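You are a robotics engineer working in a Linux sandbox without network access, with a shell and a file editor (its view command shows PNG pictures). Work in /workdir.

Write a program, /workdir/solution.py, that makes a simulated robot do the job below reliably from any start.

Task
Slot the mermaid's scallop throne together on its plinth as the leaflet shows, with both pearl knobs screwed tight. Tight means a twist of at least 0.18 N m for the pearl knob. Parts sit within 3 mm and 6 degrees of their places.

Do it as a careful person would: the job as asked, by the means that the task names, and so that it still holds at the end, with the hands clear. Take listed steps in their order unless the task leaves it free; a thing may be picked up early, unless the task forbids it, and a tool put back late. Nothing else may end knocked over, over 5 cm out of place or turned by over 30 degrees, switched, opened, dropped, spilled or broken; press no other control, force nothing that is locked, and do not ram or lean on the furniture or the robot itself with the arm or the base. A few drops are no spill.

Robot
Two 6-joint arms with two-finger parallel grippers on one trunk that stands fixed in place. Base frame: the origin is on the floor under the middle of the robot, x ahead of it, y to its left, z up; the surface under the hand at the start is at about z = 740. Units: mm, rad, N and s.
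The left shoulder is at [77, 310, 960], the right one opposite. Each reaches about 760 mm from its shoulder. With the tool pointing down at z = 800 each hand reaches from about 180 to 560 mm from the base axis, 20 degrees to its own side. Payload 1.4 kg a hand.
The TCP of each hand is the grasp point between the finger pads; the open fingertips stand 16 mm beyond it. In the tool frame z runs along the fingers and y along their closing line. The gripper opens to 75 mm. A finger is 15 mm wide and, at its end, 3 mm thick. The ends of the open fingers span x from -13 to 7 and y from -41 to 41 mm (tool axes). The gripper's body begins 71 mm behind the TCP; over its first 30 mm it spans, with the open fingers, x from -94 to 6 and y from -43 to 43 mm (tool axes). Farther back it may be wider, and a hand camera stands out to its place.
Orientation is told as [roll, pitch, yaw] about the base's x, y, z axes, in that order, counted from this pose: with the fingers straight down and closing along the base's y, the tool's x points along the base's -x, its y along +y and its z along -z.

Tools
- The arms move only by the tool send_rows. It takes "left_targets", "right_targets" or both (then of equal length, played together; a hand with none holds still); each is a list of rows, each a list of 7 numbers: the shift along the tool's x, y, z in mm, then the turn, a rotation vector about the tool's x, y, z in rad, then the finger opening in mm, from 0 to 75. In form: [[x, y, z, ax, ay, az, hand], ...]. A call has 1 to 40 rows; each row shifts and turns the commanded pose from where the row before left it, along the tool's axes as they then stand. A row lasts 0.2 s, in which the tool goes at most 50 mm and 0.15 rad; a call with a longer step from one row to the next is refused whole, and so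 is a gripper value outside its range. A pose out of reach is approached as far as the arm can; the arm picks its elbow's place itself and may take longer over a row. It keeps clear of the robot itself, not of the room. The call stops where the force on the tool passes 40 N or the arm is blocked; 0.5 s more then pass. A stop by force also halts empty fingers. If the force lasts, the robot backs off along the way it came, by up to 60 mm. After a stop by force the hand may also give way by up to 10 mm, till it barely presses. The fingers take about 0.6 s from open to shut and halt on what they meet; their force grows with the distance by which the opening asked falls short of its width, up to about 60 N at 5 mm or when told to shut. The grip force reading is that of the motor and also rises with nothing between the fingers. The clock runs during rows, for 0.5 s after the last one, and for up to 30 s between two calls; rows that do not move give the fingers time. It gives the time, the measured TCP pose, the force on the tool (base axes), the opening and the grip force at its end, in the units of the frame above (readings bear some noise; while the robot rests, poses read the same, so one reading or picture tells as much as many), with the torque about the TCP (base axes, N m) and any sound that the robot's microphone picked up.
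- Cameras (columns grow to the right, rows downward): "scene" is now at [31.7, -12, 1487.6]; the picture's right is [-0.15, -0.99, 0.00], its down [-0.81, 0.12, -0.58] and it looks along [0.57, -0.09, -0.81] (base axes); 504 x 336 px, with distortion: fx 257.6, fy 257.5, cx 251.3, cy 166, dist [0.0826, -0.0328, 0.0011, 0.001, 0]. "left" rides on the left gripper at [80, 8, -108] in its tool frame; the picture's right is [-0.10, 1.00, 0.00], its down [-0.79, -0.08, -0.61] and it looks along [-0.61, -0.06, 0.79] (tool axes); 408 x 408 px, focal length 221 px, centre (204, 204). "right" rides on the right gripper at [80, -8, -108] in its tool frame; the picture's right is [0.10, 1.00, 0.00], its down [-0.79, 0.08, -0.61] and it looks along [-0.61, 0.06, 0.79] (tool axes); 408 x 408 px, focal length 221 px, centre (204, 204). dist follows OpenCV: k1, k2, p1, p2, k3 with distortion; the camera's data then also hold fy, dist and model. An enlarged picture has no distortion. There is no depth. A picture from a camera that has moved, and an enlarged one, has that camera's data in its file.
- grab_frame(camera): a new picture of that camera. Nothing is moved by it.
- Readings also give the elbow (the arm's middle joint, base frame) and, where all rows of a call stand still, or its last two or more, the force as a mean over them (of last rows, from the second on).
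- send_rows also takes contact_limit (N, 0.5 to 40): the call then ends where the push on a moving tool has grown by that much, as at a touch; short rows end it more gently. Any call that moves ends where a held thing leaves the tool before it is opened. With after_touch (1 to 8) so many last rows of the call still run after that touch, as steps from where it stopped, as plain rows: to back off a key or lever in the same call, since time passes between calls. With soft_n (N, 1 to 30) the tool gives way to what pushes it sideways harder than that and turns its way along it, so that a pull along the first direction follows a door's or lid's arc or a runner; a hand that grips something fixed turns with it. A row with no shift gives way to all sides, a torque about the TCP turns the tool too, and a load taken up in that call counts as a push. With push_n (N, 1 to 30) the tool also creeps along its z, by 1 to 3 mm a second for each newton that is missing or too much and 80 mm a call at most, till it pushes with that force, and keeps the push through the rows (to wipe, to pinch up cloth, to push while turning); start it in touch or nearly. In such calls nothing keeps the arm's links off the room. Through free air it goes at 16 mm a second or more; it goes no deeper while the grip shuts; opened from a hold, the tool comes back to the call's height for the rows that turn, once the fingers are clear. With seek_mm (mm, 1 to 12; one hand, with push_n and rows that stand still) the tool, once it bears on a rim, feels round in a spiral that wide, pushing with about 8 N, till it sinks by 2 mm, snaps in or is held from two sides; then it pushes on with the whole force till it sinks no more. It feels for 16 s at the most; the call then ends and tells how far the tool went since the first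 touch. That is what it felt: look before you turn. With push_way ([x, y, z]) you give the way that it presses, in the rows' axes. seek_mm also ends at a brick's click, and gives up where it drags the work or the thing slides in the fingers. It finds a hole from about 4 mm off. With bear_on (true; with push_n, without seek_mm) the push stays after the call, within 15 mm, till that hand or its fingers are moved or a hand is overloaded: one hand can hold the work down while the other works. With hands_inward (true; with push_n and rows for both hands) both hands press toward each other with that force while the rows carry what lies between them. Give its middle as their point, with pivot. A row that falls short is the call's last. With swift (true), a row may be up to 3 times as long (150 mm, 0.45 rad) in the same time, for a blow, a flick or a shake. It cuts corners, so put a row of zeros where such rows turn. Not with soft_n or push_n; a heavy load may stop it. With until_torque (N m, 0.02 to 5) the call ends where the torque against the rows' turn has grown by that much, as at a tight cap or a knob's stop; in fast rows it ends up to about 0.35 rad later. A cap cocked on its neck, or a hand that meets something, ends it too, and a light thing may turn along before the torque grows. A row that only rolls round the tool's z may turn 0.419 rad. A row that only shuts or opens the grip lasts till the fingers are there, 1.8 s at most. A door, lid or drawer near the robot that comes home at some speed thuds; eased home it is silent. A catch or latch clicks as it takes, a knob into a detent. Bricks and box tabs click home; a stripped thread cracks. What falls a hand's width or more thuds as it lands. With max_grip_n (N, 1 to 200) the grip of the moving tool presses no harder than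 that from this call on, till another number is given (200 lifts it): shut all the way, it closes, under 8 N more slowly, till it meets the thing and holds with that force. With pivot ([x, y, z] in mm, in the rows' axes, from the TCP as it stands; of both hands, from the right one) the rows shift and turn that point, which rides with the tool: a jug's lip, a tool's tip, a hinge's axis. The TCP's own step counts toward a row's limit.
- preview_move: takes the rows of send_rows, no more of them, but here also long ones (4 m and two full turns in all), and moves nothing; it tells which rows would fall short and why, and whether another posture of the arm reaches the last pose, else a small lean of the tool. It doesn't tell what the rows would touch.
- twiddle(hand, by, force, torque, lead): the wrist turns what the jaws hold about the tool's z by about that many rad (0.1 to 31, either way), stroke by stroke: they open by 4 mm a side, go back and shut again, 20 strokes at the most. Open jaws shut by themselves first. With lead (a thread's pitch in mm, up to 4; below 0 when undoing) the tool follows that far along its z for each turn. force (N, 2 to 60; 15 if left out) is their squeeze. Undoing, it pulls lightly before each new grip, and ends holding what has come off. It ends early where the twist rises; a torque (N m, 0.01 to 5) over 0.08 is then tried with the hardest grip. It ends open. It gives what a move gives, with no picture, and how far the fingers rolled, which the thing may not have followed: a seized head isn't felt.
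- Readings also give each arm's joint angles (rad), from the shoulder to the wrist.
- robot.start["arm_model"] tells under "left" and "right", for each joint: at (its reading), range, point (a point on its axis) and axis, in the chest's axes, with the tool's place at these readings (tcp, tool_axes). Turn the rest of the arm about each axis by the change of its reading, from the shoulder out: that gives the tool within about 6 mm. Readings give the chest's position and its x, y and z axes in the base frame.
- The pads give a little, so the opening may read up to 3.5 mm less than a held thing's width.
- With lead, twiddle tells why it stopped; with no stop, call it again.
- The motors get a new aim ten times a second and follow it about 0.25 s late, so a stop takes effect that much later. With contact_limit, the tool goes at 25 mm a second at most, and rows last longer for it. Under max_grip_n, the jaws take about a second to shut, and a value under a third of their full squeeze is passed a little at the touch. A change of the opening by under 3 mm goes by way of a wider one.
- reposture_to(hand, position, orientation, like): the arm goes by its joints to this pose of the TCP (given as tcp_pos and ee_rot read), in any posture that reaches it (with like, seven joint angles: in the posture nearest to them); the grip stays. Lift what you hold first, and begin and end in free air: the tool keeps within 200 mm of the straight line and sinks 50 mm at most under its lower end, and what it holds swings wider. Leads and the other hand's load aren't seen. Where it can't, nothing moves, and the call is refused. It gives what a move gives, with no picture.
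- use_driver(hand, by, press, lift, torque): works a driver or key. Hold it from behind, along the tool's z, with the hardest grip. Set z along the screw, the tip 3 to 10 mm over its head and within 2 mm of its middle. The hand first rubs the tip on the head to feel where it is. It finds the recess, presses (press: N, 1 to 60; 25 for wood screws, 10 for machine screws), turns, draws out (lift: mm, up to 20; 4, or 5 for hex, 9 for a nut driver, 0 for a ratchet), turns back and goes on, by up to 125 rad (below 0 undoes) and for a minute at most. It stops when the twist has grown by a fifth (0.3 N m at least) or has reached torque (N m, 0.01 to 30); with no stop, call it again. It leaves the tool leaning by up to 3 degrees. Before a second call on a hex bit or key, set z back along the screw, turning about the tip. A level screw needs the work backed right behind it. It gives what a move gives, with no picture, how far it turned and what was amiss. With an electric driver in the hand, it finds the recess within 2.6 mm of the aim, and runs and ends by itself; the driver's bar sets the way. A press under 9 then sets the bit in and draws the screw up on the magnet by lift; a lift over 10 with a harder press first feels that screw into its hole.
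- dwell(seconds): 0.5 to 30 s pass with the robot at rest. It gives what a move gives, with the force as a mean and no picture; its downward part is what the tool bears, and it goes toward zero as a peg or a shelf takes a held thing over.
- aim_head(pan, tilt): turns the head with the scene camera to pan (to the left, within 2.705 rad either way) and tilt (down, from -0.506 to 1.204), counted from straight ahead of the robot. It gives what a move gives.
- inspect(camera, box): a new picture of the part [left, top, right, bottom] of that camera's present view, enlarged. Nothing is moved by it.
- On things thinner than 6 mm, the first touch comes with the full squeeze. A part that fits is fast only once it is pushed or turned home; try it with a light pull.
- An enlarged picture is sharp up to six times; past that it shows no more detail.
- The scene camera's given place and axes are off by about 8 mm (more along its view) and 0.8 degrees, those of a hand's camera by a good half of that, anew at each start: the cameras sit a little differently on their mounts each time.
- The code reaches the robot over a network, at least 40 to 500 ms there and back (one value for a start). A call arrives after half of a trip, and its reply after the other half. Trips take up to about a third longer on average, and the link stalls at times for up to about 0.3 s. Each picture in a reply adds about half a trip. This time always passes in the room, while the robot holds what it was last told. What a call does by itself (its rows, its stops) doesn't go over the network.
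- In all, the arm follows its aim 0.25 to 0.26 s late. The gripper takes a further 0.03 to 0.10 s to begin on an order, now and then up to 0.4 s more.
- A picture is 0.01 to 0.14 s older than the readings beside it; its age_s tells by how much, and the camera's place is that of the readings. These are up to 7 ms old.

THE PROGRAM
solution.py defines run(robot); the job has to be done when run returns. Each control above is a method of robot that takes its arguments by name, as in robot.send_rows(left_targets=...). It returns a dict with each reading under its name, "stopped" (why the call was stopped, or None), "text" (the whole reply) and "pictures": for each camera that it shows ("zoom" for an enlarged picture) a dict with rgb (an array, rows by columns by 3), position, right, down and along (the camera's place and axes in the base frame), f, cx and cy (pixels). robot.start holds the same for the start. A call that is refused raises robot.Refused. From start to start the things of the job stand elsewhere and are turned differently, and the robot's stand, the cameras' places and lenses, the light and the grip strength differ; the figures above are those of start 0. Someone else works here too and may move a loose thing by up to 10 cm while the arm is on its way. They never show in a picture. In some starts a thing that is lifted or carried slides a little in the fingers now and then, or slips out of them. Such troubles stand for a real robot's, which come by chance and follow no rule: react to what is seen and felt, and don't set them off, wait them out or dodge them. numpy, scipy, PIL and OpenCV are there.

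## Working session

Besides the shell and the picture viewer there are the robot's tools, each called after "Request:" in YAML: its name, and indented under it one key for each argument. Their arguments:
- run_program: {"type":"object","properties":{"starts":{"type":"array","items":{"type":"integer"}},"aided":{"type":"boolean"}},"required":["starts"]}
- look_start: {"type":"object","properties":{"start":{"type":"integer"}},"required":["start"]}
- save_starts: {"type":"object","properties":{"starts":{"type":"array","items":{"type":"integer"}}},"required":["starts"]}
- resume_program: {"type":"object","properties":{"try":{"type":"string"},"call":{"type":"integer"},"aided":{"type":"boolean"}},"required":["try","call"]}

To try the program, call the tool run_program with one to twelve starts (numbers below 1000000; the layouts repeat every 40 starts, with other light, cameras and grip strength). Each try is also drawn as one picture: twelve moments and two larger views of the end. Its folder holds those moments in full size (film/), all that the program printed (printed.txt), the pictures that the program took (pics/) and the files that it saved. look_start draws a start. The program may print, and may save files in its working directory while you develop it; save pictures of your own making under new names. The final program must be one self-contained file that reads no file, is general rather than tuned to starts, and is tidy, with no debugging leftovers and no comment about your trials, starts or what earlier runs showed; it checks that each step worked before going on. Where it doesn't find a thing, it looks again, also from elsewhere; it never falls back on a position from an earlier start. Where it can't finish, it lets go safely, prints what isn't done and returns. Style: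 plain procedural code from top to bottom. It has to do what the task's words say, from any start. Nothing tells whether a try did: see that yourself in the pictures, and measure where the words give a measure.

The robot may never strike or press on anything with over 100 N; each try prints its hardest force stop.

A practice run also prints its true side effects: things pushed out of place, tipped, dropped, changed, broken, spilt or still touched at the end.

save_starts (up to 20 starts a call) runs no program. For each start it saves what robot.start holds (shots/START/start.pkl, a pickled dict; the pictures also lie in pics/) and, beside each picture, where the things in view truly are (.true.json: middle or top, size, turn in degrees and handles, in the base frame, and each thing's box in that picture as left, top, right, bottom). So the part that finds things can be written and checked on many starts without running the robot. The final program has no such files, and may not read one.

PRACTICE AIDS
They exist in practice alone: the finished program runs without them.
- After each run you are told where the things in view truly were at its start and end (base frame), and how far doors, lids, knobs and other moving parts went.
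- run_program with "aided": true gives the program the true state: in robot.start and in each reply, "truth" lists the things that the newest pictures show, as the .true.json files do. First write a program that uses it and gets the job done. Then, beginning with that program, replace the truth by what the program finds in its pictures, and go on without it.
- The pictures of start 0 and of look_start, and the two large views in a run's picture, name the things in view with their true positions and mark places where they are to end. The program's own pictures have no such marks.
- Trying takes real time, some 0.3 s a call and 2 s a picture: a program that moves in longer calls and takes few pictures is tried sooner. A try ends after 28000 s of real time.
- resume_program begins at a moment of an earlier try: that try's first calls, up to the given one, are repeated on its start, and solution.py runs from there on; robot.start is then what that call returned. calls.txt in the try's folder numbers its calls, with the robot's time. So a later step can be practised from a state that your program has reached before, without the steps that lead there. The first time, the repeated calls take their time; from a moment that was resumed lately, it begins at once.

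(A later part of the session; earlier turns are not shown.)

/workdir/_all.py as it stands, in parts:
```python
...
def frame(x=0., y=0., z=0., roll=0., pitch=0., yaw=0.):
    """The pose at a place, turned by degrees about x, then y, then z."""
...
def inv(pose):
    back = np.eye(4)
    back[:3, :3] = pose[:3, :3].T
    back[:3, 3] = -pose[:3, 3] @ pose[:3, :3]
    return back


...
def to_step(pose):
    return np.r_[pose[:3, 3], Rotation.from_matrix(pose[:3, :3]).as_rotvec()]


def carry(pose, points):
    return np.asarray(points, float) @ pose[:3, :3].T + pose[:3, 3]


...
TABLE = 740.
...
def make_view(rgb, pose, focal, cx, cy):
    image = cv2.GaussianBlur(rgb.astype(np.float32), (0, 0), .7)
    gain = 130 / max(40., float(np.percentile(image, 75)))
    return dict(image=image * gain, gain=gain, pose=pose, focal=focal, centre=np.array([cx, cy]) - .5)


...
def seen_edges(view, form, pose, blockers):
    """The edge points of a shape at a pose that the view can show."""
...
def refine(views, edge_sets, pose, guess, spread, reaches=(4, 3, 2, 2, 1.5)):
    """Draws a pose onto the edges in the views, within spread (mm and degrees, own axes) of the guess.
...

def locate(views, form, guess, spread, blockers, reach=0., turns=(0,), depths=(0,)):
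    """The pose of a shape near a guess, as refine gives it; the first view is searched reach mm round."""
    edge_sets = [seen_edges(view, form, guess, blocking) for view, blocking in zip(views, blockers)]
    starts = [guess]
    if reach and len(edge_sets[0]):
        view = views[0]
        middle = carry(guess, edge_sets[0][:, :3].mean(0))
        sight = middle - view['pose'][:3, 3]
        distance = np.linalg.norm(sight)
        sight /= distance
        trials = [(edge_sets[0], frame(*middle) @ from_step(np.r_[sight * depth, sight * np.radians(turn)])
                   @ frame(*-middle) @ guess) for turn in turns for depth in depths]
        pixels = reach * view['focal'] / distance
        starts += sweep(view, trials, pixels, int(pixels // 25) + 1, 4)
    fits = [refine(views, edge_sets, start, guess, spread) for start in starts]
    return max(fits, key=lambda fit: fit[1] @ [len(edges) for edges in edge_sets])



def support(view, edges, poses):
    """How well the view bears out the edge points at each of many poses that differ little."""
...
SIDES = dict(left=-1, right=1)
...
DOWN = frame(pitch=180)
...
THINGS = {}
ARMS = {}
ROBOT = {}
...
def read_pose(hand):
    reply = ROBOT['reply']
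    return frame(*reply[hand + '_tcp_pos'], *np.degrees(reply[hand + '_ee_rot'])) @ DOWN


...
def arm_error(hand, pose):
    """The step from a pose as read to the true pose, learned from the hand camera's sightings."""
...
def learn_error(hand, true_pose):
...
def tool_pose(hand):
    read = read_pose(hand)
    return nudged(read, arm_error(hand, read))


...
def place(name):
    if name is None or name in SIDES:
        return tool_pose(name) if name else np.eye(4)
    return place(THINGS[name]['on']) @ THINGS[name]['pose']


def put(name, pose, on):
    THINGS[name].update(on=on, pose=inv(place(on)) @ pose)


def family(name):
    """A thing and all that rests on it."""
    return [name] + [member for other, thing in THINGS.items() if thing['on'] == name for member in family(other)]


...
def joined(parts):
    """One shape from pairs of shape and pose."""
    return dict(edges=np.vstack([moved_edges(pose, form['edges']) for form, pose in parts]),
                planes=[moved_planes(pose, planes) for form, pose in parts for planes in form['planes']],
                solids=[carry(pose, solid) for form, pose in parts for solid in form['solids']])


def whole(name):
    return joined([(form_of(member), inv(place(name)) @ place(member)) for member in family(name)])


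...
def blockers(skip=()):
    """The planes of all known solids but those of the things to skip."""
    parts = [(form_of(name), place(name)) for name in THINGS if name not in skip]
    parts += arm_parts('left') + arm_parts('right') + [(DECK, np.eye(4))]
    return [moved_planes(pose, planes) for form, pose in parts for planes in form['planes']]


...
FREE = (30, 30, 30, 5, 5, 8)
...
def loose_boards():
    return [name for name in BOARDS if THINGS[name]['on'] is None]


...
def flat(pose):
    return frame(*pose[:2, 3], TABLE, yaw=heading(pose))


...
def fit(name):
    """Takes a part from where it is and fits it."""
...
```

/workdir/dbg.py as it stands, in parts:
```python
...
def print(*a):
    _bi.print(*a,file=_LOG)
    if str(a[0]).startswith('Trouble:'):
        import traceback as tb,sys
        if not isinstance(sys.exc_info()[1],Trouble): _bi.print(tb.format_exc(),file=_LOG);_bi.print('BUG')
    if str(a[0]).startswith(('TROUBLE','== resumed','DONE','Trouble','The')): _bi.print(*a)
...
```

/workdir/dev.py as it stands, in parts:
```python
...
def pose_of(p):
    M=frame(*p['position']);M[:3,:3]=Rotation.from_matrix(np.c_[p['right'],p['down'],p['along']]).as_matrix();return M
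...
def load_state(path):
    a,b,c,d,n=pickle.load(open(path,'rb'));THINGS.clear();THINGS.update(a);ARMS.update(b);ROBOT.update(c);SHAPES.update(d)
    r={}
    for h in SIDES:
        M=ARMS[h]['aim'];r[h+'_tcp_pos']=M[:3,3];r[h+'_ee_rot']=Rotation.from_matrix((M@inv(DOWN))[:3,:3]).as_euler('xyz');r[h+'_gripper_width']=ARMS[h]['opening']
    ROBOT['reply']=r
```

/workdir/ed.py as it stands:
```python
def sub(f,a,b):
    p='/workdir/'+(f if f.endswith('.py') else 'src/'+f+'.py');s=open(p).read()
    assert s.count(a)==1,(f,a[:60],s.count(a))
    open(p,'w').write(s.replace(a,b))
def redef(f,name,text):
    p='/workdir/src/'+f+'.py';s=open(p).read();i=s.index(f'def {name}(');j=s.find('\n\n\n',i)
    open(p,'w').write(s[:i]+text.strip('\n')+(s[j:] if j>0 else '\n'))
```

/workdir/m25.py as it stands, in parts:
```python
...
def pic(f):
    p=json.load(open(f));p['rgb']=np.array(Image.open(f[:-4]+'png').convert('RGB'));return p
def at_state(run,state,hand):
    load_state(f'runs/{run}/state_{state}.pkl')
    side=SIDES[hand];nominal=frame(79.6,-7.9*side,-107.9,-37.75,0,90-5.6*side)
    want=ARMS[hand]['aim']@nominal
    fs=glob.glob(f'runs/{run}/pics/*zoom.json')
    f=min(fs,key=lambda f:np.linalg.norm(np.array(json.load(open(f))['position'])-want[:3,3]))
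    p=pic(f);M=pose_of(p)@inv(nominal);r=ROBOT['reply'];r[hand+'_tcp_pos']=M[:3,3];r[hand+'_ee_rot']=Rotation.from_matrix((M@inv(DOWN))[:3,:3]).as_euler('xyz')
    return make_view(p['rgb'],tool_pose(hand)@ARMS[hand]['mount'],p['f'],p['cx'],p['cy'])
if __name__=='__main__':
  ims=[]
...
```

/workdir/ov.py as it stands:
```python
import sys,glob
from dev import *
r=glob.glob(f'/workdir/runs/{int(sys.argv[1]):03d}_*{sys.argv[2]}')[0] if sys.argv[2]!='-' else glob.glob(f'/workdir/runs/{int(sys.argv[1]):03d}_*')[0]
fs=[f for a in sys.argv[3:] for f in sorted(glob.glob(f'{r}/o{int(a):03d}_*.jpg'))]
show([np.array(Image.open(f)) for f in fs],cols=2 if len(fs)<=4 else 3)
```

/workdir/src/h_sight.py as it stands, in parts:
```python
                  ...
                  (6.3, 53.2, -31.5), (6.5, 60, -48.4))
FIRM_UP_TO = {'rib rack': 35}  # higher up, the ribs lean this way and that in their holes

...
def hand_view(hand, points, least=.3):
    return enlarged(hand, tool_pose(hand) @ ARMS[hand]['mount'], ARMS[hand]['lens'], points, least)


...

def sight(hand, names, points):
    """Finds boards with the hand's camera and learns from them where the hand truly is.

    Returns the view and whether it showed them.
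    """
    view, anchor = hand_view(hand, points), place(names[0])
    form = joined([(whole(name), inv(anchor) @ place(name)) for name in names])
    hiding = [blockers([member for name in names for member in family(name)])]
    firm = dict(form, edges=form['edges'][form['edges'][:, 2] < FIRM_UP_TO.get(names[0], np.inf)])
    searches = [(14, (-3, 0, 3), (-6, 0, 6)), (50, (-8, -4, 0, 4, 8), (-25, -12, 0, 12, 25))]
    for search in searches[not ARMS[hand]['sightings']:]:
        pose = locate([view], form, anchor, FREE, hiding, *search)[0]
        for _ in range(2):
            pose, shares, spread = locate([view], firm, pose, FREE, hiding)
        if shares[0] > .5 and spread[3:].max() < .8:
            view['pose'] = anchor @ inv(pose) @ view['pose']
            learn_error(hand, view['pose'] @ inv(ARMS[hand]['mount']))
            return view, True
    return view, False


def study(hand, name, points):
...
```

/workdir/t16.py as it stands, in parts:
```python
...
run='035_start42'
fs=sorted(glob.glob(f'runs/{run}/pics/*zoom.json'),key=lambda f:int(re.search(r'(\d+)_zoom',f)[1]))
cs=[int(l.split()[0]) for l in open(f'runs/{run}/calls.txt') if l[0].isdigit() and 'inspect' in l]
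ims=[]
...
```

View /workdir/v/a.png

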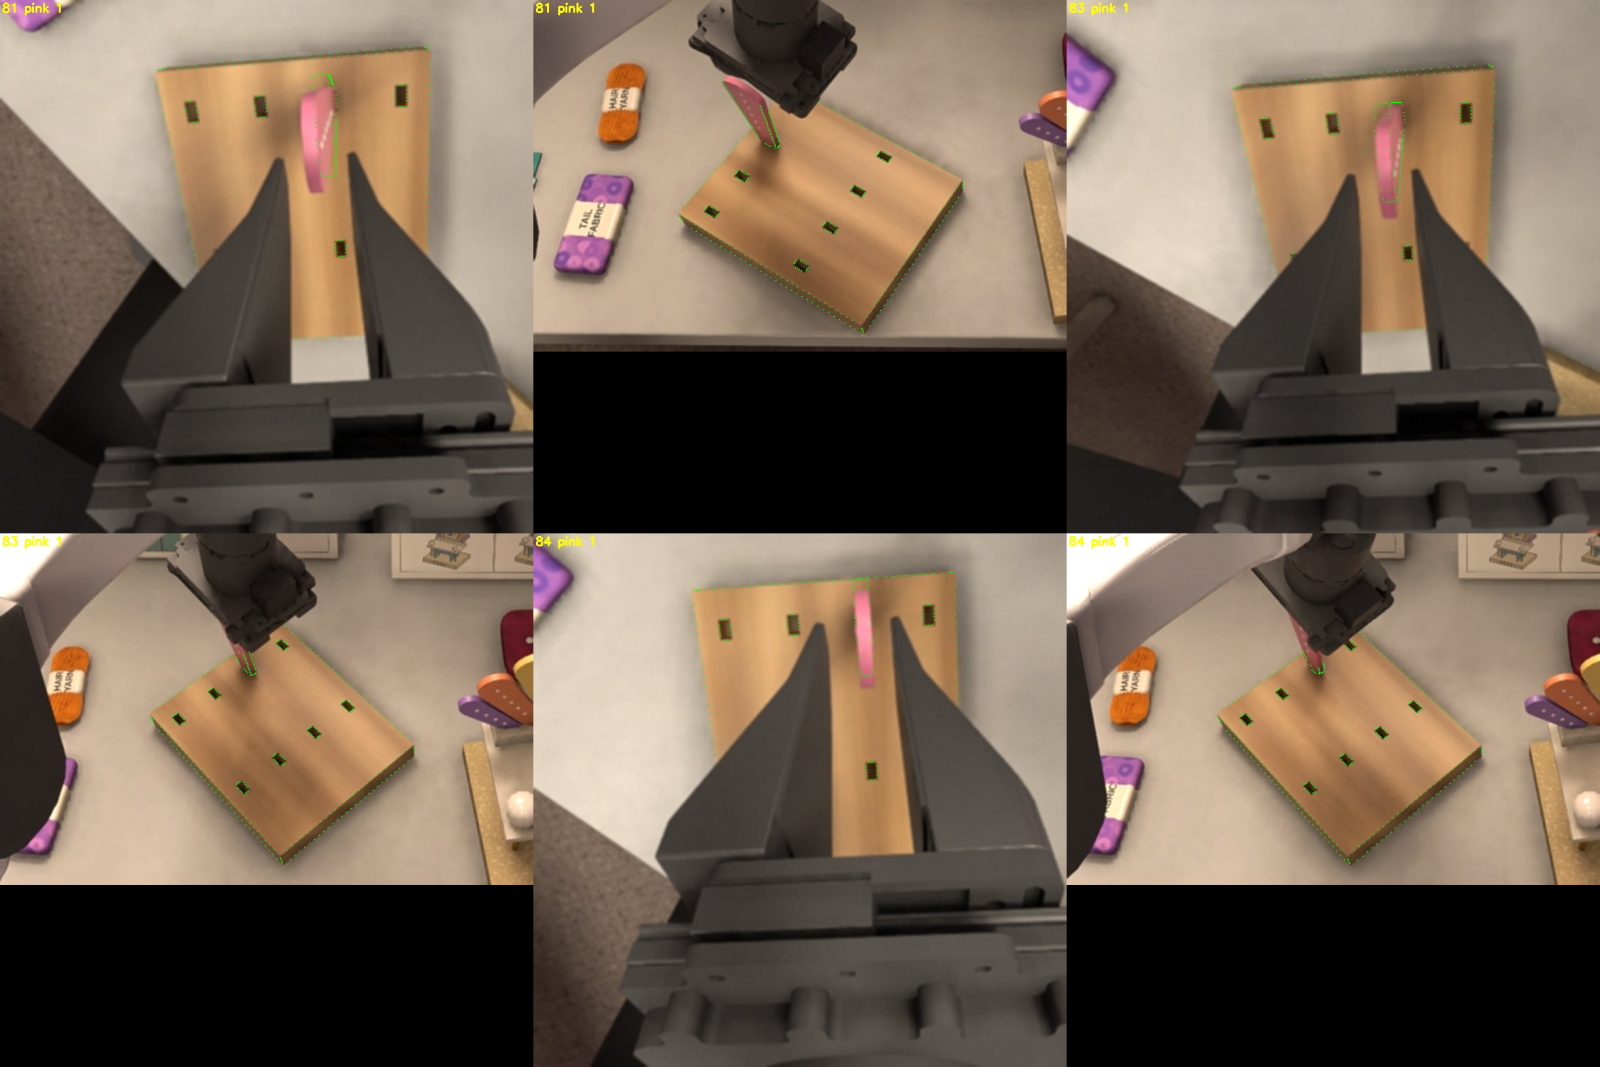

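```bash
cd /workdir && sed -n '/STEP 6/,/STEP 7/p' runs/036_start42/log.txt | sed 's/ sd \[[^]]*\]//; s/  */ /g; s/\[ /[/g' | cut -c1-130 | grep -v "spot\|travel\|F \[0. 0. 0.\]" | head -90
```

```text
STEP 6 fit seat
TAKE [484s #240] seat right tilt 0 reach [32.8]
 sight right True share [92] err [18.6 12.9 -0.5] [-1.4 -1.6 2.1] 
 at grip [496s #246] [-1. 0.1 -0.1 0.2 -0.2 0.1]
 taken [500s #248] width 21.7 lag [-1.6 0. 7.8] z 22.2
 sight right False share [100] err [16.8 12.3 -1.2] [-1.2 -2. 1.6] o29
 in_hand seat [88.] [0.1 -0.1 -0.5 -0.1 -0.1 -0.1] o30
 gauged [504s #251] [3.6 -4. 53.8] [8.4 -0.5 0.3]
 sight right False share [99] err [16.3 11.8 -1. ] [-1.4 -2.5 1.5] o31
 in_hand seat [87.] [0. 0. -0. -0. 0. -0.] o32
 gauged [509s #255] [-0.6 -3.4 28.9] [8.1 -0. 0.1]
 bring 258 F [0. 0. -2.] want [-0. -38. 17.] miss [0.2 -1.6 -1.2] ang [7.7 -0.3 -0.2] lag [-1.3 -0.1 -5.3]
 bring 259 F [-0.8 2.5 -2. ] want [-0. -35. 16.] miss [-0.4 2.7 -3.5] ang [8.2 -0.2 -0.2] lag [14.4 7.4 4.8]
 bring 260 F [0.8 2. -2. ] want [-0. -35. 14.] miss [2.2 2.7 -5.9] ang [6.7 -0.9 -0.3] lag [11.3 -0.2 1.9]
 bring 261 F [0. 0.5 -2. ] want [-0. -35. 9.] miss [0.7 1.6 -2.3] ang [0.3 -0.5 -0.1] lag [1.4 1.4 -4. ]
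 wiggled [0.4 1.5 -0.4 0.2 -0.3 -0.2]
 sight right True share [74] err [17.5 12.9 7. ] [-0.9 -4. 1. ] 
 in_hand seat [83. 31.] [-0. 0. -0.1 0.9 -0.2 0. ] o33
 gauged [524s #264] [-0.9 3.2 7.7] [0.8 -0.2 -0.9]
 sight right False share [99] err [15. 12.1 1.6] [-1.4 -3.3 1. ] o34
 in_hand seat [85.] [0. 0.1 0. 0. 0. -0. ] o35
 gauged [533s #270] [1. -4. 29.7] [7.6 -0.3 0.5]
 bring 273 F [0. 0. -2.] want [0. -38. 17.] miss [2.5 -0.7 -1.7] ang [7.9 -0.6 0. ] lag [-1.1 2.2 -0.9]
 bring 274 F [0.8 2.5 -2. ] want [0. -35. 16.] miss [4.1 2.8 -2.7] ang [8.6 -1.1 -0.3] lag [16. 2.4 5.3]
 bring 275 F [-0.8 2. -2. ] want [-0. -35. 14.] miss [0.6 2.8 -3.1] ang [6.7 -0.3 -0.3] lag [12.3 8.4 6.3]
 bring 276 F [0. 0.5 -2. ] want [-0. -35. 9.] miss [-0.2 3.5 1. ] ang [1.2 -0.5 -0.2] lag [1.3 0.7 -4.1]
 wiggled [-0.6 2.4 8.3 0.6 0.2 -0.5]
 sight right False share [100] err [15.6 11.2 -1.8] [-1.7 -2.7 1.4] o36
 in_hand seat [85.] [0. 0.1 0.1 0.6 -0.5 0.1] o37
 gauged [555s #283] [-0.2 -2.2 35.3] [7.7 -0.4 -0.3]
 bring 286 F [0. 0. -2.] want [0. -38. 17.] miss [2.9 -0.8 -1.1] ang [7.9 -0.4 0.2] lag [-1.7 3.4 2. ]
 bring 287 F [-0.8 2.5 -2. ] want [0. -35. 16.] miss [-4.2 15. 3.1] ang [11. 0.7 -0.6] lag [5.5 4.6 3.9]
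 sight right False share [99] err [15.6 11.6 -3. ] [-1.6 -2.5 1.4] o38
 in_hand seat [85.] [-0. -0. 0. -0.1 -0. 0. ] o39
 gauged [568s #293] [0.1 -3. 36.5] [8.4 -0.1 0. ]
 bring 296 F [0. 0. -2.] want [0. -38. 17.] miss [1.2 -1.2 -1.9] ang [7.7 -0.4 -0. ] lag [-2.1 0.3 -2. ]
 bring 297 F [0.8 2.5 -2. ] want [-0. -35. 16.] miss [2.8 2.8 -4.4] ang [8.5 -0.6 -0. ] lag [14.5 0.3 5.3]
 bring 298 F [-0.8 2. -2. ] want [-0. -35. 14.] miss [0.2 2.8 -3.2] ang [6.8 -0.6 -0.2] lag [10.7 6.9 4.8]
 bring 299 F [-0. 0.5 -2. ] want [0. -35. 9.] miss [-1.4 3.1 0.4] ang [1. -0.1 -0.1] lag [0.1 -1.2 -4.8]
 wiggled [-1.1 2.4 8.5 0.6 0.5 -0.2]
 sight right False share [99] err [15.4 12.6 -1.8] [-1.6 -2.8 1.6] o40
 in_hand seat [85.] [0.1 0. 0. 0.3 -0.9 0.2] o41
 gauged [590s #306] [0.9 -1.8 34. ] [7.9 -0.9 -0.4]
 bring 309 F [0. 0. -2.] want [-0. -38. 17.] miss [1.1 -1.1 -1.6] ang [8.1 -0. 0.1] lag [-2.3 0.2 1.3]
 bring 310 F [-0.8 2.5 -2. ] want [-0. -35. 16.] miss [-1.3 7.4 1.6] ang [9.7 0.1 -0.3] lag [10.5 5.8 5.9]
 sight right False share [99] err [16.2 11.6 -2.1] [-1.5 -2.6 1.4] o42
 in_hand seat [86.] [0. -0. -0. -0.1 -0. -0. ] o43
 gauged [602s #316] [0.4 -4.2 33.5] [8.4 -0.2 -0.1]
 bring 319 F [0. 0. -2.] want [-0. -38. 17.] miss [1.1 -0.3 -1.5] ang [7.8 -0.2 0. ] lag [-2.3 -1.2 -5.1]
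 bring 320 F [0.8 2.5 -2. ] want [-0. -35. 16.] miss [3.4 3.8 -5.5] ang [8.2 -0.5 -0.3] lag [13.7 -0.3 4.3]
 bring 321 F [0. 0.5 -2. ] want [-0. -35. 9.] miss [0.4 4.1 0.7] ang [0.7 -0. -0.3] lag [-0.7 -0.6 -7.2]
Trouble: the seat does not go in
LOOK [616s #323]
== state trouble323 [616s #323] real 1092
 sight right False share [100] err [16.3 12. -0.8] [-1.5 -2.9 1.4] o44
 in_hand seat [86.] [-0.1 -0. 0. -0.2 0. -0. ] o45
 gauged [634s #334] [3.6 -3.8 53. ] [7.7 0.2 0.2]
 sight right False share [99] err [16.1 11.9 -1.6] [-1.6 -2.9 1.5] o46
 in_hand seat [86.] [0. -0. -0. -0. 0. -0.] o47
 gauged [638s #338] [0.1 -3.1 31.6] [8. -0.2 -0.1]
 bring 341 F [0. 0. -2.] want [-0. -38. 17.] miss [1.2 -0.4 -1.2] ang [7.9 -0.5 -0. ] lag [-3.3 2.7 -2.5]
 bring 342 F [-0.8 2.5 -2. ] want [-0. -35. 16.] miss [0.1 3.6 -5.3] ang [8.6 -0.6 -0.2] lag [12.9 9.8 10. ]
 bring 343 F [-0. 0.5 -2. ] want [0. -35. 9.] miss [-0.7 3.7 1.2] ang [1.3 -0.5 -0.3] lag [-1. 2. -5.6]
 wiggled [-1.3 3. 8.4 0.8 -0.1 -0.2]
 sight right False share [99] err [16.4 12. -1.3] [-1.7 -3. 1.5] o48
 in_hand seat [87.] [0. 0. -0. 0.2 -0.2 -0.1] o49
 gauged [659s #350] [-0.2 -4.2 34.7] [8. -0.1 0.2]
 bring 353 F [0. 0. -2.] want [0. -38. 17.] miss [2.3 -1. -1.8] ang [7.8 -0.5 -0.1] lag [-1.4 0.5 -4.3]
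 bring 354 F [0.8 2.5 -2. ] want [0. -35. 16.] miss [3.6 3.5 -5.4] ang [8.2 -1.1 -0.3] lag [14.5 0.2 5.2]
 bring 355 F [0. 0.5 -2. ] want [-0. -35. 9.] miss [0.5 3.5 0.7] ang [0.9 -0.3 -0.3] lag [0.5 -0.1 -7. ]
 wiggled [0.9 2.8 4.7 0.5 -0.2 -0.6]
 sight right False share [71] err [16.1 11.6 -1.5] [-1.6 -2.9 1.4] o50
 in_hand seat [86.] [-0.3 -0. -0.4 -0.1 2.8 -0.2] o51
 gauged [680s #362] [-1.5 -2.7 34.2] [8.7 2.6 0.6]
 bring 365 F [0. 0. -2.] want [-0. -38. 17.] miss [2. -0.8 -0.6] ang [7.8 -0.6 -0.1] lag [-3.6 0.3 -4.2]
 bring 366 F [-0.8 2.5 -2. ] want [-0. -35. 16.] miss [-0.5 3.6 -3.9] ang [8.8 -0.1 -0.3] lag [12.6 6.6 6.6]
 bring 367 F [0.8 2. -2. ] want [-0. -35. 14.] miss [2.3 3.6 -4.7] ang [7.2 -0.9 -0.3] lag [9.2 -1.2 2. ]
 bring 368 F [0. 0.5 -2. ] want [-0. -35. 9.] miss [-0. 3.9 1.9] ang [1.3 -0.6 -0.4] lag [-1.8 -0.4 -7.5]
 wiggled [-0.2 2.3 3.9 1.1 -0.3 -0.2]
 sight right True share [85] err [17.1 13.2 4.8] [-1.1 -3.9 1.5] 
 in_hand seat [85. 50.] [0. -0.1 -0.1 -0.1 0.1 0. ] o52
 gauged [696s #371] [-0.4 1.5 4.5] [1.6 -0.4 -0.2]
 sight right False share [99] err [15.7 12.8 2.3] [-1.3 -3.6 1.4] o53
 in_hand seat [87.] [0. 0. -0.1 -0.1 0. 0. ] o54
 gauged [704s #377] [1. -2.6 32.8] [7.8 -0.2 0. ]
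 bring 380 F [0. 0. -2.] want [-0. -38. 17.] miss [1.4 -1.7 -1.4] ang [7.8 -0.3 0.1] lag [-2.3 1. -0.1]
 bring 381 F [0.8 2.5 -2. ] want [-0. -35. 16.] miss [3.8 3.2 -2.6] ang [8.8 -0.8 -0.2] lag [13.3 1.8 5.9]
 bring 382 F [-0.8 2. -2. ] want [-0. -35. 14.] miss [0.3 2.6 -1.9] ang [7. -0.3 -0.1] lag [10.3 7.7 5.9]
 bring 383 F [0. 0.5 -2. ] want [-0. -35. 9.] miss [-0.1 3.7 0.4] ang [1.1 -0.3 -0.1] lag [-1.3 0.5 -2.2]
 wiggled [0.3 2.1 7.7 0.8 0.2 -0.6]
```

```bash
cd /workdir && for r in 033_start43 033_start50 034_start49 034_start56 034_start59 036_start46 036_start48; do echo $r; sed -n '/fit seat/,/fit knob 1/p' runs/$r/log.txt | sed 's/  */ /g; s/\[ /[/g' | grep "sight\|wiggled\|gauged\|PLACED" | tail -n +4 | cut -c1-130 | tail -7; done; echo; sed -n '/fit seat/,/fit knob 1/p' runs/036_start42/log.txt | sed 's/  */ /g; s/\[ /[/g' | grep "sight right True\|wiggled\|PLACED" | cut -c1-130;  python3 ov.py 036 start42 33 52
```

```text
033_start43
 sight right False share [0] sd [30. 30. 30. 5. 5. 8.] err [5.3 -8. -5.3] [-1.8 -0.9 -0.5] o32
 gauged [590s #246] [-1.2 -3.7 30.7] [8.5 -0.5 0. ]
 wiggled [1.4 1.7 -0.4 -0.2 0.1 0.2]
 sight right True share [85] sd [0.3 0.2 0.2 0.2 0.3 0.1] err [3.8 -7.1 -4.3] [-1.4 -0.4 -0. ] 
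 gauged [608s #255] [0.1 0.8 1. ] [-1.7 0. 0.1]
 sight right True share [89] sd [0.1 0.2 0.4 0.2 0.1 0.1] err [3.5 -7.6 -6.2] [-1.9 -1.1 -0.2] 
PLACED [616s #260] seat [0.2 0.4 -0.2] [0.7 -0.3 0. ] 
033_start50
 sight right False share [0] sd [30. 30. 30. 5. 5. 8.] err [9.3 -26.3 -5.2] [-1.3 1.2 -1.2] o31
 gauged [684s #279] [-1.3 -2.5 32.6] [8.3 -0.1 -0.1]
 wiggled [0.1 0.5 -1.3 -0.4 0.6 0.2]
 sight right True share [75] sd [0.3 0.2 0.2 0.2 0.3 0.2] err [9.5 -25.8 -4. ] [-1.5 0.9 -1.3] 
 gauged [700s #288] [0.3 1.1 -0.1] [-1.1 -1. -0.1]
 sight right True share [90] sd [0.4 0.4 0.6 0.4 0.4 0.3] err [8.8 -25.8 -4.7] [-1.1 0.9 -1.2] 
PLACED [708s #293] seat [-0.5 0.8 -0.1] [0.3 -0.2 0.1] 
034_start49
 sight right False share [95] sd [1.8 8.9 27.3 4.9 2.5 0.8] err [-0.2 -1.8 -4. ] [0.2 1.2 -5.1] o50
 gauged [964s #458] [0.8 -1.6 35.1] [8.6 -0.3 0. ]
 wiggled [-0.3 0.5 0.3 -0.2 0.4 0.3]
 sight right True share [87] sd [0.5 0.1 0.3 0.2 0.2 0.1] err [1.2 -2.2 -3.5] [-0.5 0.8 -5.4] 
 gauged [978s #466] [0.6 0.3 -0.1] [-0.2 -0.1 0.1]
 sight right True share [89] sd [0.5 0.2 0.5 0.3 0.3 0.1] err [0.9 -1.7 -4. ] [-0.1 0.8 -5.2] 
PLACED [985s #471] seat [0.8 0.4 -0.4] [-0. 0.1 0.3] 
034_start56
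 sight right False share [0] sd [30. 30. 30. 5. 5. 8.] err [-1.4 -3.6 -0.9] [1. -0.2 1. ] o44
 gauged [932s #434] [0.3 -3. 33.2] [8.5 -0.6 0.1]
 wiggled [0.8 1. 0.9 -0.1 0.4 -0.5]
 sight right True share [86] sd [0.4 0.2 0.3 0.2 0.3 0.1] err [-1.8 -4. 0.3] [1.3 -0.4 0.7] 
 gauged [946s #443] [-0.2 0.4 2.2] [-0.1 3. -0.4]
 sight right True share [89] sd [0.1 0.2 0.4 0.2 0.1 0.1] err [-2.7 -3.2 -1.7] [0.7 -0.9 1. ] 
PLACED [953s #448] seat [-0.5 0.3 -0.2] [0.4 -0.2 -0.3] 
034_start59
 sight right False share [0] sd [30. 30. 30. 5. 5. 8.] err [13. -4.4 -1.5] [0.2 0.5 0.7] o60
 gauged [1576s #683] [-1.4 -2.9 30.8] [8.1 -0.2 -0.1]
 wiggled [0.5 0.4 -0.1 -0.3 0.3 -0.4]
 sight right True share [78] sd [0.4 0.2 0.3 0.2 0.3 0.1] err [12.6 -3.4 -0.9] [0.6 0.1 0.4] 
 gauged [1590s #692] [1.2 1.1 0.7] [0.5 -0. -0.5]
 sight right True share [85] sd [0.4 0.2 0.5 0.3 0.3 0.2] err [12.6 -3.4 -1.9] [0.3 0.2 0.5] 
PLACED [1597s #697] seat [1. -0.4 0.2] [-0.1 -0. -0.3] 
036_start46
 sight right False share [0] sd [30. 30. 30. 5. 5. 8.] err [-19.6 -10.1 -2.9] [-0.9 1.4 -1. ] o32
 gauged [576s #267] [-1.9 -1.6 31.4] [8.5 0. 0.3]
 wiggled [-0. 0.4 -0.9 0.2 0.2 0.3]
 sight right True share [78] sd [0.4 0.3 0.2 0.2 0.4 0.2] err [-19.8 -8.3 -2.5] [-0.4 1.3 -0.9] 
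 gauged [589s #276] [-0.2 0.9 0.2] [-0.3 0.1 0.1]
 sight right True share [83] sd [0.5 0.5 0.9 0.4 0.5 0.3] err [-20.6 -8.7 -3.8] [-1. 1.2 -0.8] 
PLACED [595s #281] seat [0.7 0.8 0.2] [0.3 0. 0.1] 
036_start48
 sight right False share [99] sd [2.2 10.3 28.2 5. 5. 0.4] err [-5.7 -5.4 1.6] [1.4 -2.2 -0.6] o33
 gauged [511s #271] [1. -3.5 30.5] [7.9 -0.1 -0.1]
 wiggled [2.1 0.8 -0.7 0.4 -0.7 -0. ]
 sight right True share [85] sd [0.2 0.2 0.3 0.2 0.1 0.1] err [-5.1 -6.3 1. ] [1.7 -2.4 -1. ] 
 gauged [526s #280] [0.8 0.7 0.8] [-0.5 1.2 -0. ]
 sight right True share [91] sd [0.2 0.2 0.4 0.2 0.1 0.1] err [-4.8 -7. 0.7] [1.6 -2.4 -1. ] 
PLACED [532s #285] seat [0.6 0.8 -0.2] [-0.1 0. -0. ] 

 sight right True share [92] sd [0.1 0. 0.1 0.1 0.1 0. ] err [18.6 12.9 -0.5] [-1.4 -1.6 2.1] 
 wiggled [0.4 1.5 -0.4 0.2 -0.3 -0.2]
 sight right True share [74] sd [0.2 0.4 0.5 0.3 0.2 0.2] err [17.5 12.9 7. ] [-0.9 -4. 1. ] 
 wiggled [-0.6 2.4 8.3 0.6 0.2 -0.5]
 wiggled [-1.1 2.4 8.5 0.6 0.5 -0.2]
 wiggled [-1.3 3. 8.4 0.8 -0.1 -0.2]
 wiggled [0.9 2.8 4.7 0.5 -0.2 -0.6]
 wiggled [-0.2 2.3 3.9 1.1 -0.3 -0.2]
 sight right True share [85] sd [0.2 0.2 0.3 0.2 0.2 0.1] err [17.1 13.2 4.8] [-1.1 -3.9 1.5] 
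 wiggled [0.3 2.1 7.7 0.8 0.2 -0.6]
 wiggled [1.6 1.8 2.6 0.5 -0.6 -0.4]
 sight right True share [87] sd [0.2 0.2 0.3 0.2 0.1 0.1] err [16. 13.5 -1.2] [-0.9 -2.3 1.7] 
 sight right True share [90] sd [0.2 0.2 0.4 0.2 0.2 0.1] err [16.1 12.4 -1.9] [-1.1 -2.3 1.7] 
PLACED [749s #404] seat [0.4 -0. -0. ] [-0. 0.1 -0.3] 
```

View /workdir/v/a.png

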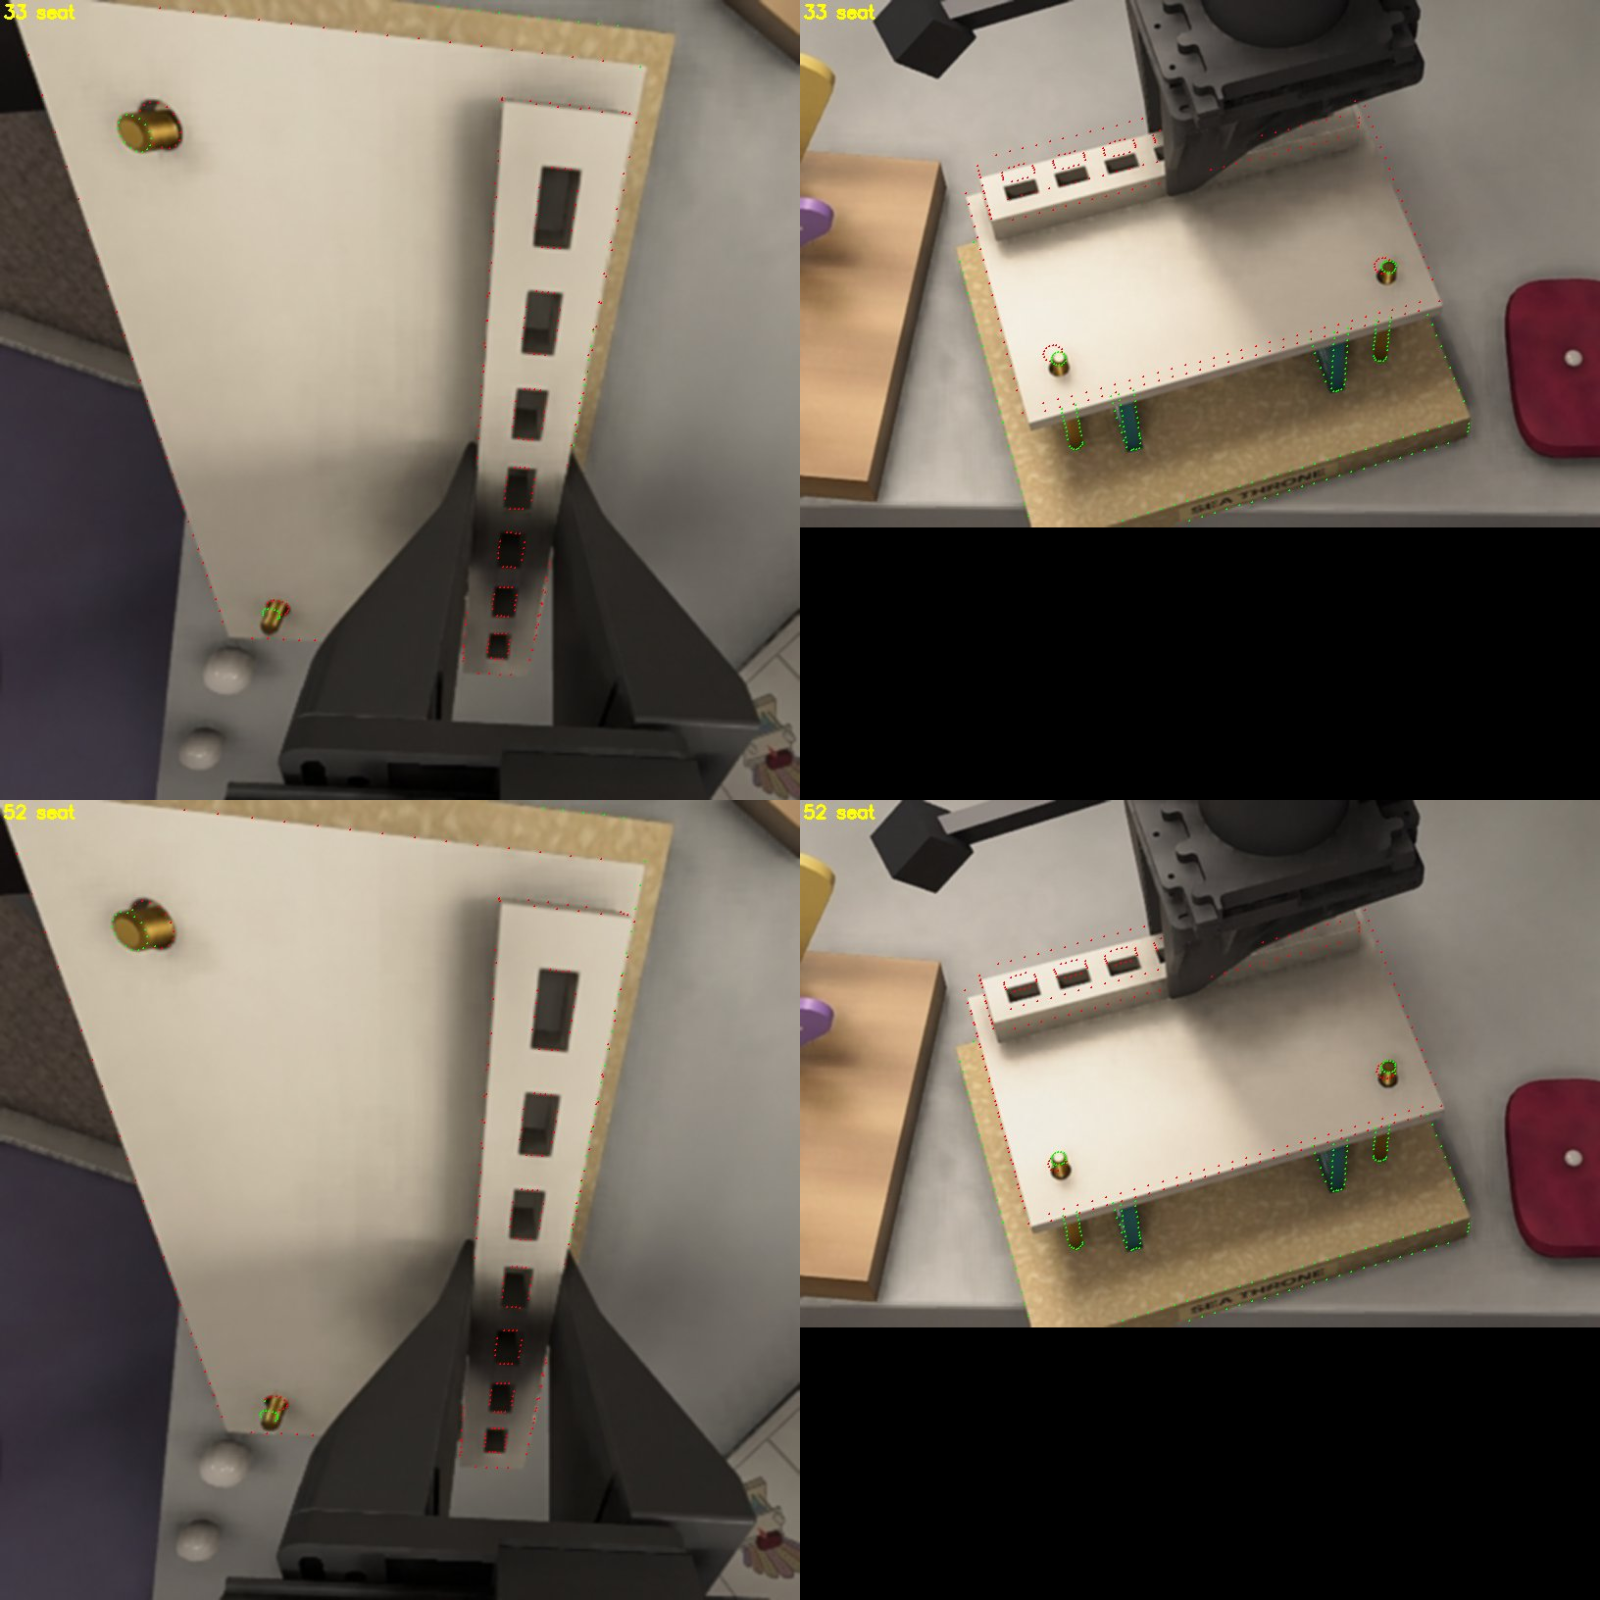

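```bash
cd /workdir && cp -r src src_036 && python3 - <<'E'
from ed import *
sub('c_vision',"""    return max(fits, key=lambda fit: fit[1] @ [len(edges) for edges in edge_sets])



def support""","""    counts, usual = [len(edges) for edges in edge_sets], (np.array(spread) + .3) * np.r_[1, 1, 1, np.radians((1, 1, 1))]
    return max(fits, key=lambda fit: fit[1] @ counts - ((to_step(inv(guess) @ fit[0]) / usual) ** 2).sum() / 6)


def support""")
sub('c_vision',"""def locate(views, form, guess, spread, blockers, reach=0., turns=(0,), depths=(0,)):
    \"\"\"The pose of a shape near a guess, as refine gives it; the first view is searched reach mm round.\"\"\"
    edge_sets = [seen_edges(view, form, guess, blocking) for view, blocking in zip(views, blockers)]
    starts = [guess]
""","""def locate(views, form, guess, spread, blockers, reach=0., turns=(0,), depths=(0,), hints=()):
    \"\"\"The pose of a shape near a guess, as refine gives it; the first view is searched reach mm round.\"\"\"
    edge_sets = [seen_edges(view, form, guess, blocking) for view, blocking in zip(views, blockers)]
    starts = [guess, *hints]
""")
redef('h_sight','sight','''
def sight(hand, names, points):
    """Finds boards with the hand's camera and learns from them where the hand truly is.

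    Returns the view and whether it showed that clearly.
    """
    view, tool, known = hand_view(hand, points), tool_pose(hand), bool(ARMS[hand]['sightings'])
    form = joined([(whole(name), inv(tool) @ place(name)) for name in names])
    firm = dict(form, edges=form['edges'][carry(tool, form['edges'][:, :3])[:, 2] < TABLE + FIRM_UP_TO.get(names[0], np.inf)])
    hiding = [blockers([member for name in names for member in family(name)])]
    searches = [(14, (-3, 0, 3), (-6, 0, 6)), (50, (-8, -4, 0, 4, 8), (-25, -12, 0, 12, 25))]
    for search in searches[not known:]:
        pose = locate([view], form, tool, DRIFT if known else FREE, hiding, *search)[0]
        edges = seen_edges(view, firm, pose, hiding[0])
        pose, shares, spread = refine([view], [edges], pose, tool, DRIFT if known else FREE, (4, 3, 2, 2, 2, 1.5, 1.5))
        if shares[0] > .5 and spread[:3].prod() < .5:
            view['pose'] = tool @ inv(pose) @ view['pose']
            learn_error(hand, view['pose'] @ inv(ARMS[hand]['mount']))
            return view, spread[:3].max() < .8
    return view, False
''')
sub('h_sight',"FIRM_UP_TO =","DRIFT = (1.5, 1.5, 1.5, .45, .45, .45)  # how firmly a sighting is held to the tool's expected pose\nFIRM_UP_TO =")
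E
cat > t19.py <<'E'
from m25 import *
import re
old={};exec(open('src_036/h_sight.py').read().split('def sight(')[1].join(['def sight_old(','']).split('\n\n\n')[0],dev.__dict__)
def zooms(run):
    fs=sorted(glob.glob(f'runs/{run}/pics/*zoom.json'),key=lambda f:int(re.search(r'(\d+)_zoom',f)[1]))
    cs=[int(l.split()[0]) for l in open(f'runs/{run}/calls.txt') if l[0].isdigit() and 'inspect' in l]
    return dict(zip(cs,fs))
def pose_hand(pk,hand=None):
    best=None
    for h in SIDES:
        side=SIDES[h];M=pose_of(pk)@inv(frame(79.6,-7.9*side,-107.9,-37.75,0,90-5.6*side))
        if h==hand: break
    r=ROBOT['reply'];r[hand+'_tcp_pos']=M[:3,3];r[hand+'_ee_rot']=Rotation.from_matrix((M@inv(DOWN))[:3,:3]).as_euler('xyz')
    dev.hand_view=lambda *a:make_view(pk['rgb'],tool_pose(hand)@ARMS[hand]['mount'],pk['f'],pk['cx'],pk['cy'])
import copy
_r=dev.refine;LAST=[0]
def rr(*a,**k):
    LAST[0]=_r(*a,**k);return LAST[0]
dev.refine=rr
def both(hand,names,tag):
    keep=copy.deepcopy(ARMS[hand]);out=[]
    E=lambda:(lambda e:np.r_[e[:3],np.degrees(e[3:])])(arm_error(hand,read_pose(hand)))
    e0=E();print(tag,'prior',e0.round(1),end='')
    for f in (dev.sight_old,sight):
        ARMS[hand].update(copy.deepcopy(keep));ok=f(hand,names,None)[1];print('\n    ',str(ok)[0],round(LAST[0][1][0]*100),LAST[0][2].round(1),(E()-e0).round(1),end='')
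    print();ARMS[hand].update(keep)
if __name__=='__main__':
    run='036_start46';Z=zooms(run)
    for st,c in (('setup',15),('trouble23',33)):
        load_state(f'runs/{run}/state_{st}.pkl');ARMS['right']['opening']=48;ROBOT['reply']['right_gripper_width']=48
        if st!='setup': put('knob 1',flat(place('knob 1')),None)
        pose_hand(pic(Z[c]),'right');both('right',loose_boards(),f'{run} {c}')
    run='036_start42';Z=zooms(run)
    load_state(f'runs/{run}/state_trouble323.pkl');held=THINGS['seat']['pose']
    for c in (251,264,270,371):
        load_state(f'runs/{run}/state_06.pkl');THINGS['seat'].update(on='right',pose=held);ROBOT['reply']['right_gripper_width']=22
        pose_hand(pic(Z[c]),'right');both('right',['plinth'],f'{run} {c}')
E
python3 t19.py 2>&1 | head -40
```

```text
036_start46 15 prior [-15.9 -11.7  -0.6  -1.3   0.6  -0.6]
     T 79 [0.5 0.7 2.5 0.2 0.5 0.1] [-3.3 -3.9 -2.1 -1.3 -0.5 -0.4]
     F 79 [0.3 0.4 0.8 0.3 0.2 0.1] [-3.  -4.1 -2.1 -0.8 -0.1 -0.4]
036_start46 33 prior [-20.1 -14.2 -13.8   3.9  -0.8  -1.5]
     T 93 [0.5 1.1 3.  0.5 0.5 0.2] [ -1.5   4.6 -12.4  -7.3   0.3   0.8]
     T 57 [0.4 0.4 0.7 0.3 0.3 0.2] [ 1.7 -1.7  1.6 -0.3  1.8 -0.2]
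036_start42 251 prior [16.  12.6 -2.  -1.4 -2.1  1.7]
     F 100 [ 2.4  8.4 28.9  5.   5.   1. ] [0. 0. 0. 0. 0. 0.]
     F 99 [0.9 1.1 1.5 0.4 0.4 0.4] [0. 0. 0. 0. 0. 0.]
036_start42 264 prior [15.6 12.4 -2.4 -1.3 -2.1  1.9]
     T 91 [0.1 0.2 0.2 0.2 0.1 0.1] [ 0.7  0.3  1.1  0.4 -0.3  0. ]
     T 92 [0.1 0.2 0.2 0.2 0.1 0.1] [ 0.7  0.3  1.1  0.4 -0.3  0. ]
036_start42 270 prior [15.7 12.6 -2.2 -1.4 -2.1  1.8]
     F 99 [ 2.3 30.  29.9  5.   5.   0.5] [0. 0. 0. 0. 0. 0.]
     F 98 [0.8 1.5 1.5 0.4 0.4 0.3] [0. 0. 0. 0. 0. 0.]
036_start42 371 prior [15.6 12.4 -2.3 -1.3 -2.1  1.9]
     T 88 [0.2 0.2 0.3 0.2 0.1 0.1] [ 1.   0.   1.2  0.4 -0.3 -0. ]
     T 87 [0.1 0.2 0.2 0.2 0.1 0.1] [ 1.   0.1  1.2  0.4 -0.3 -0. ]
```

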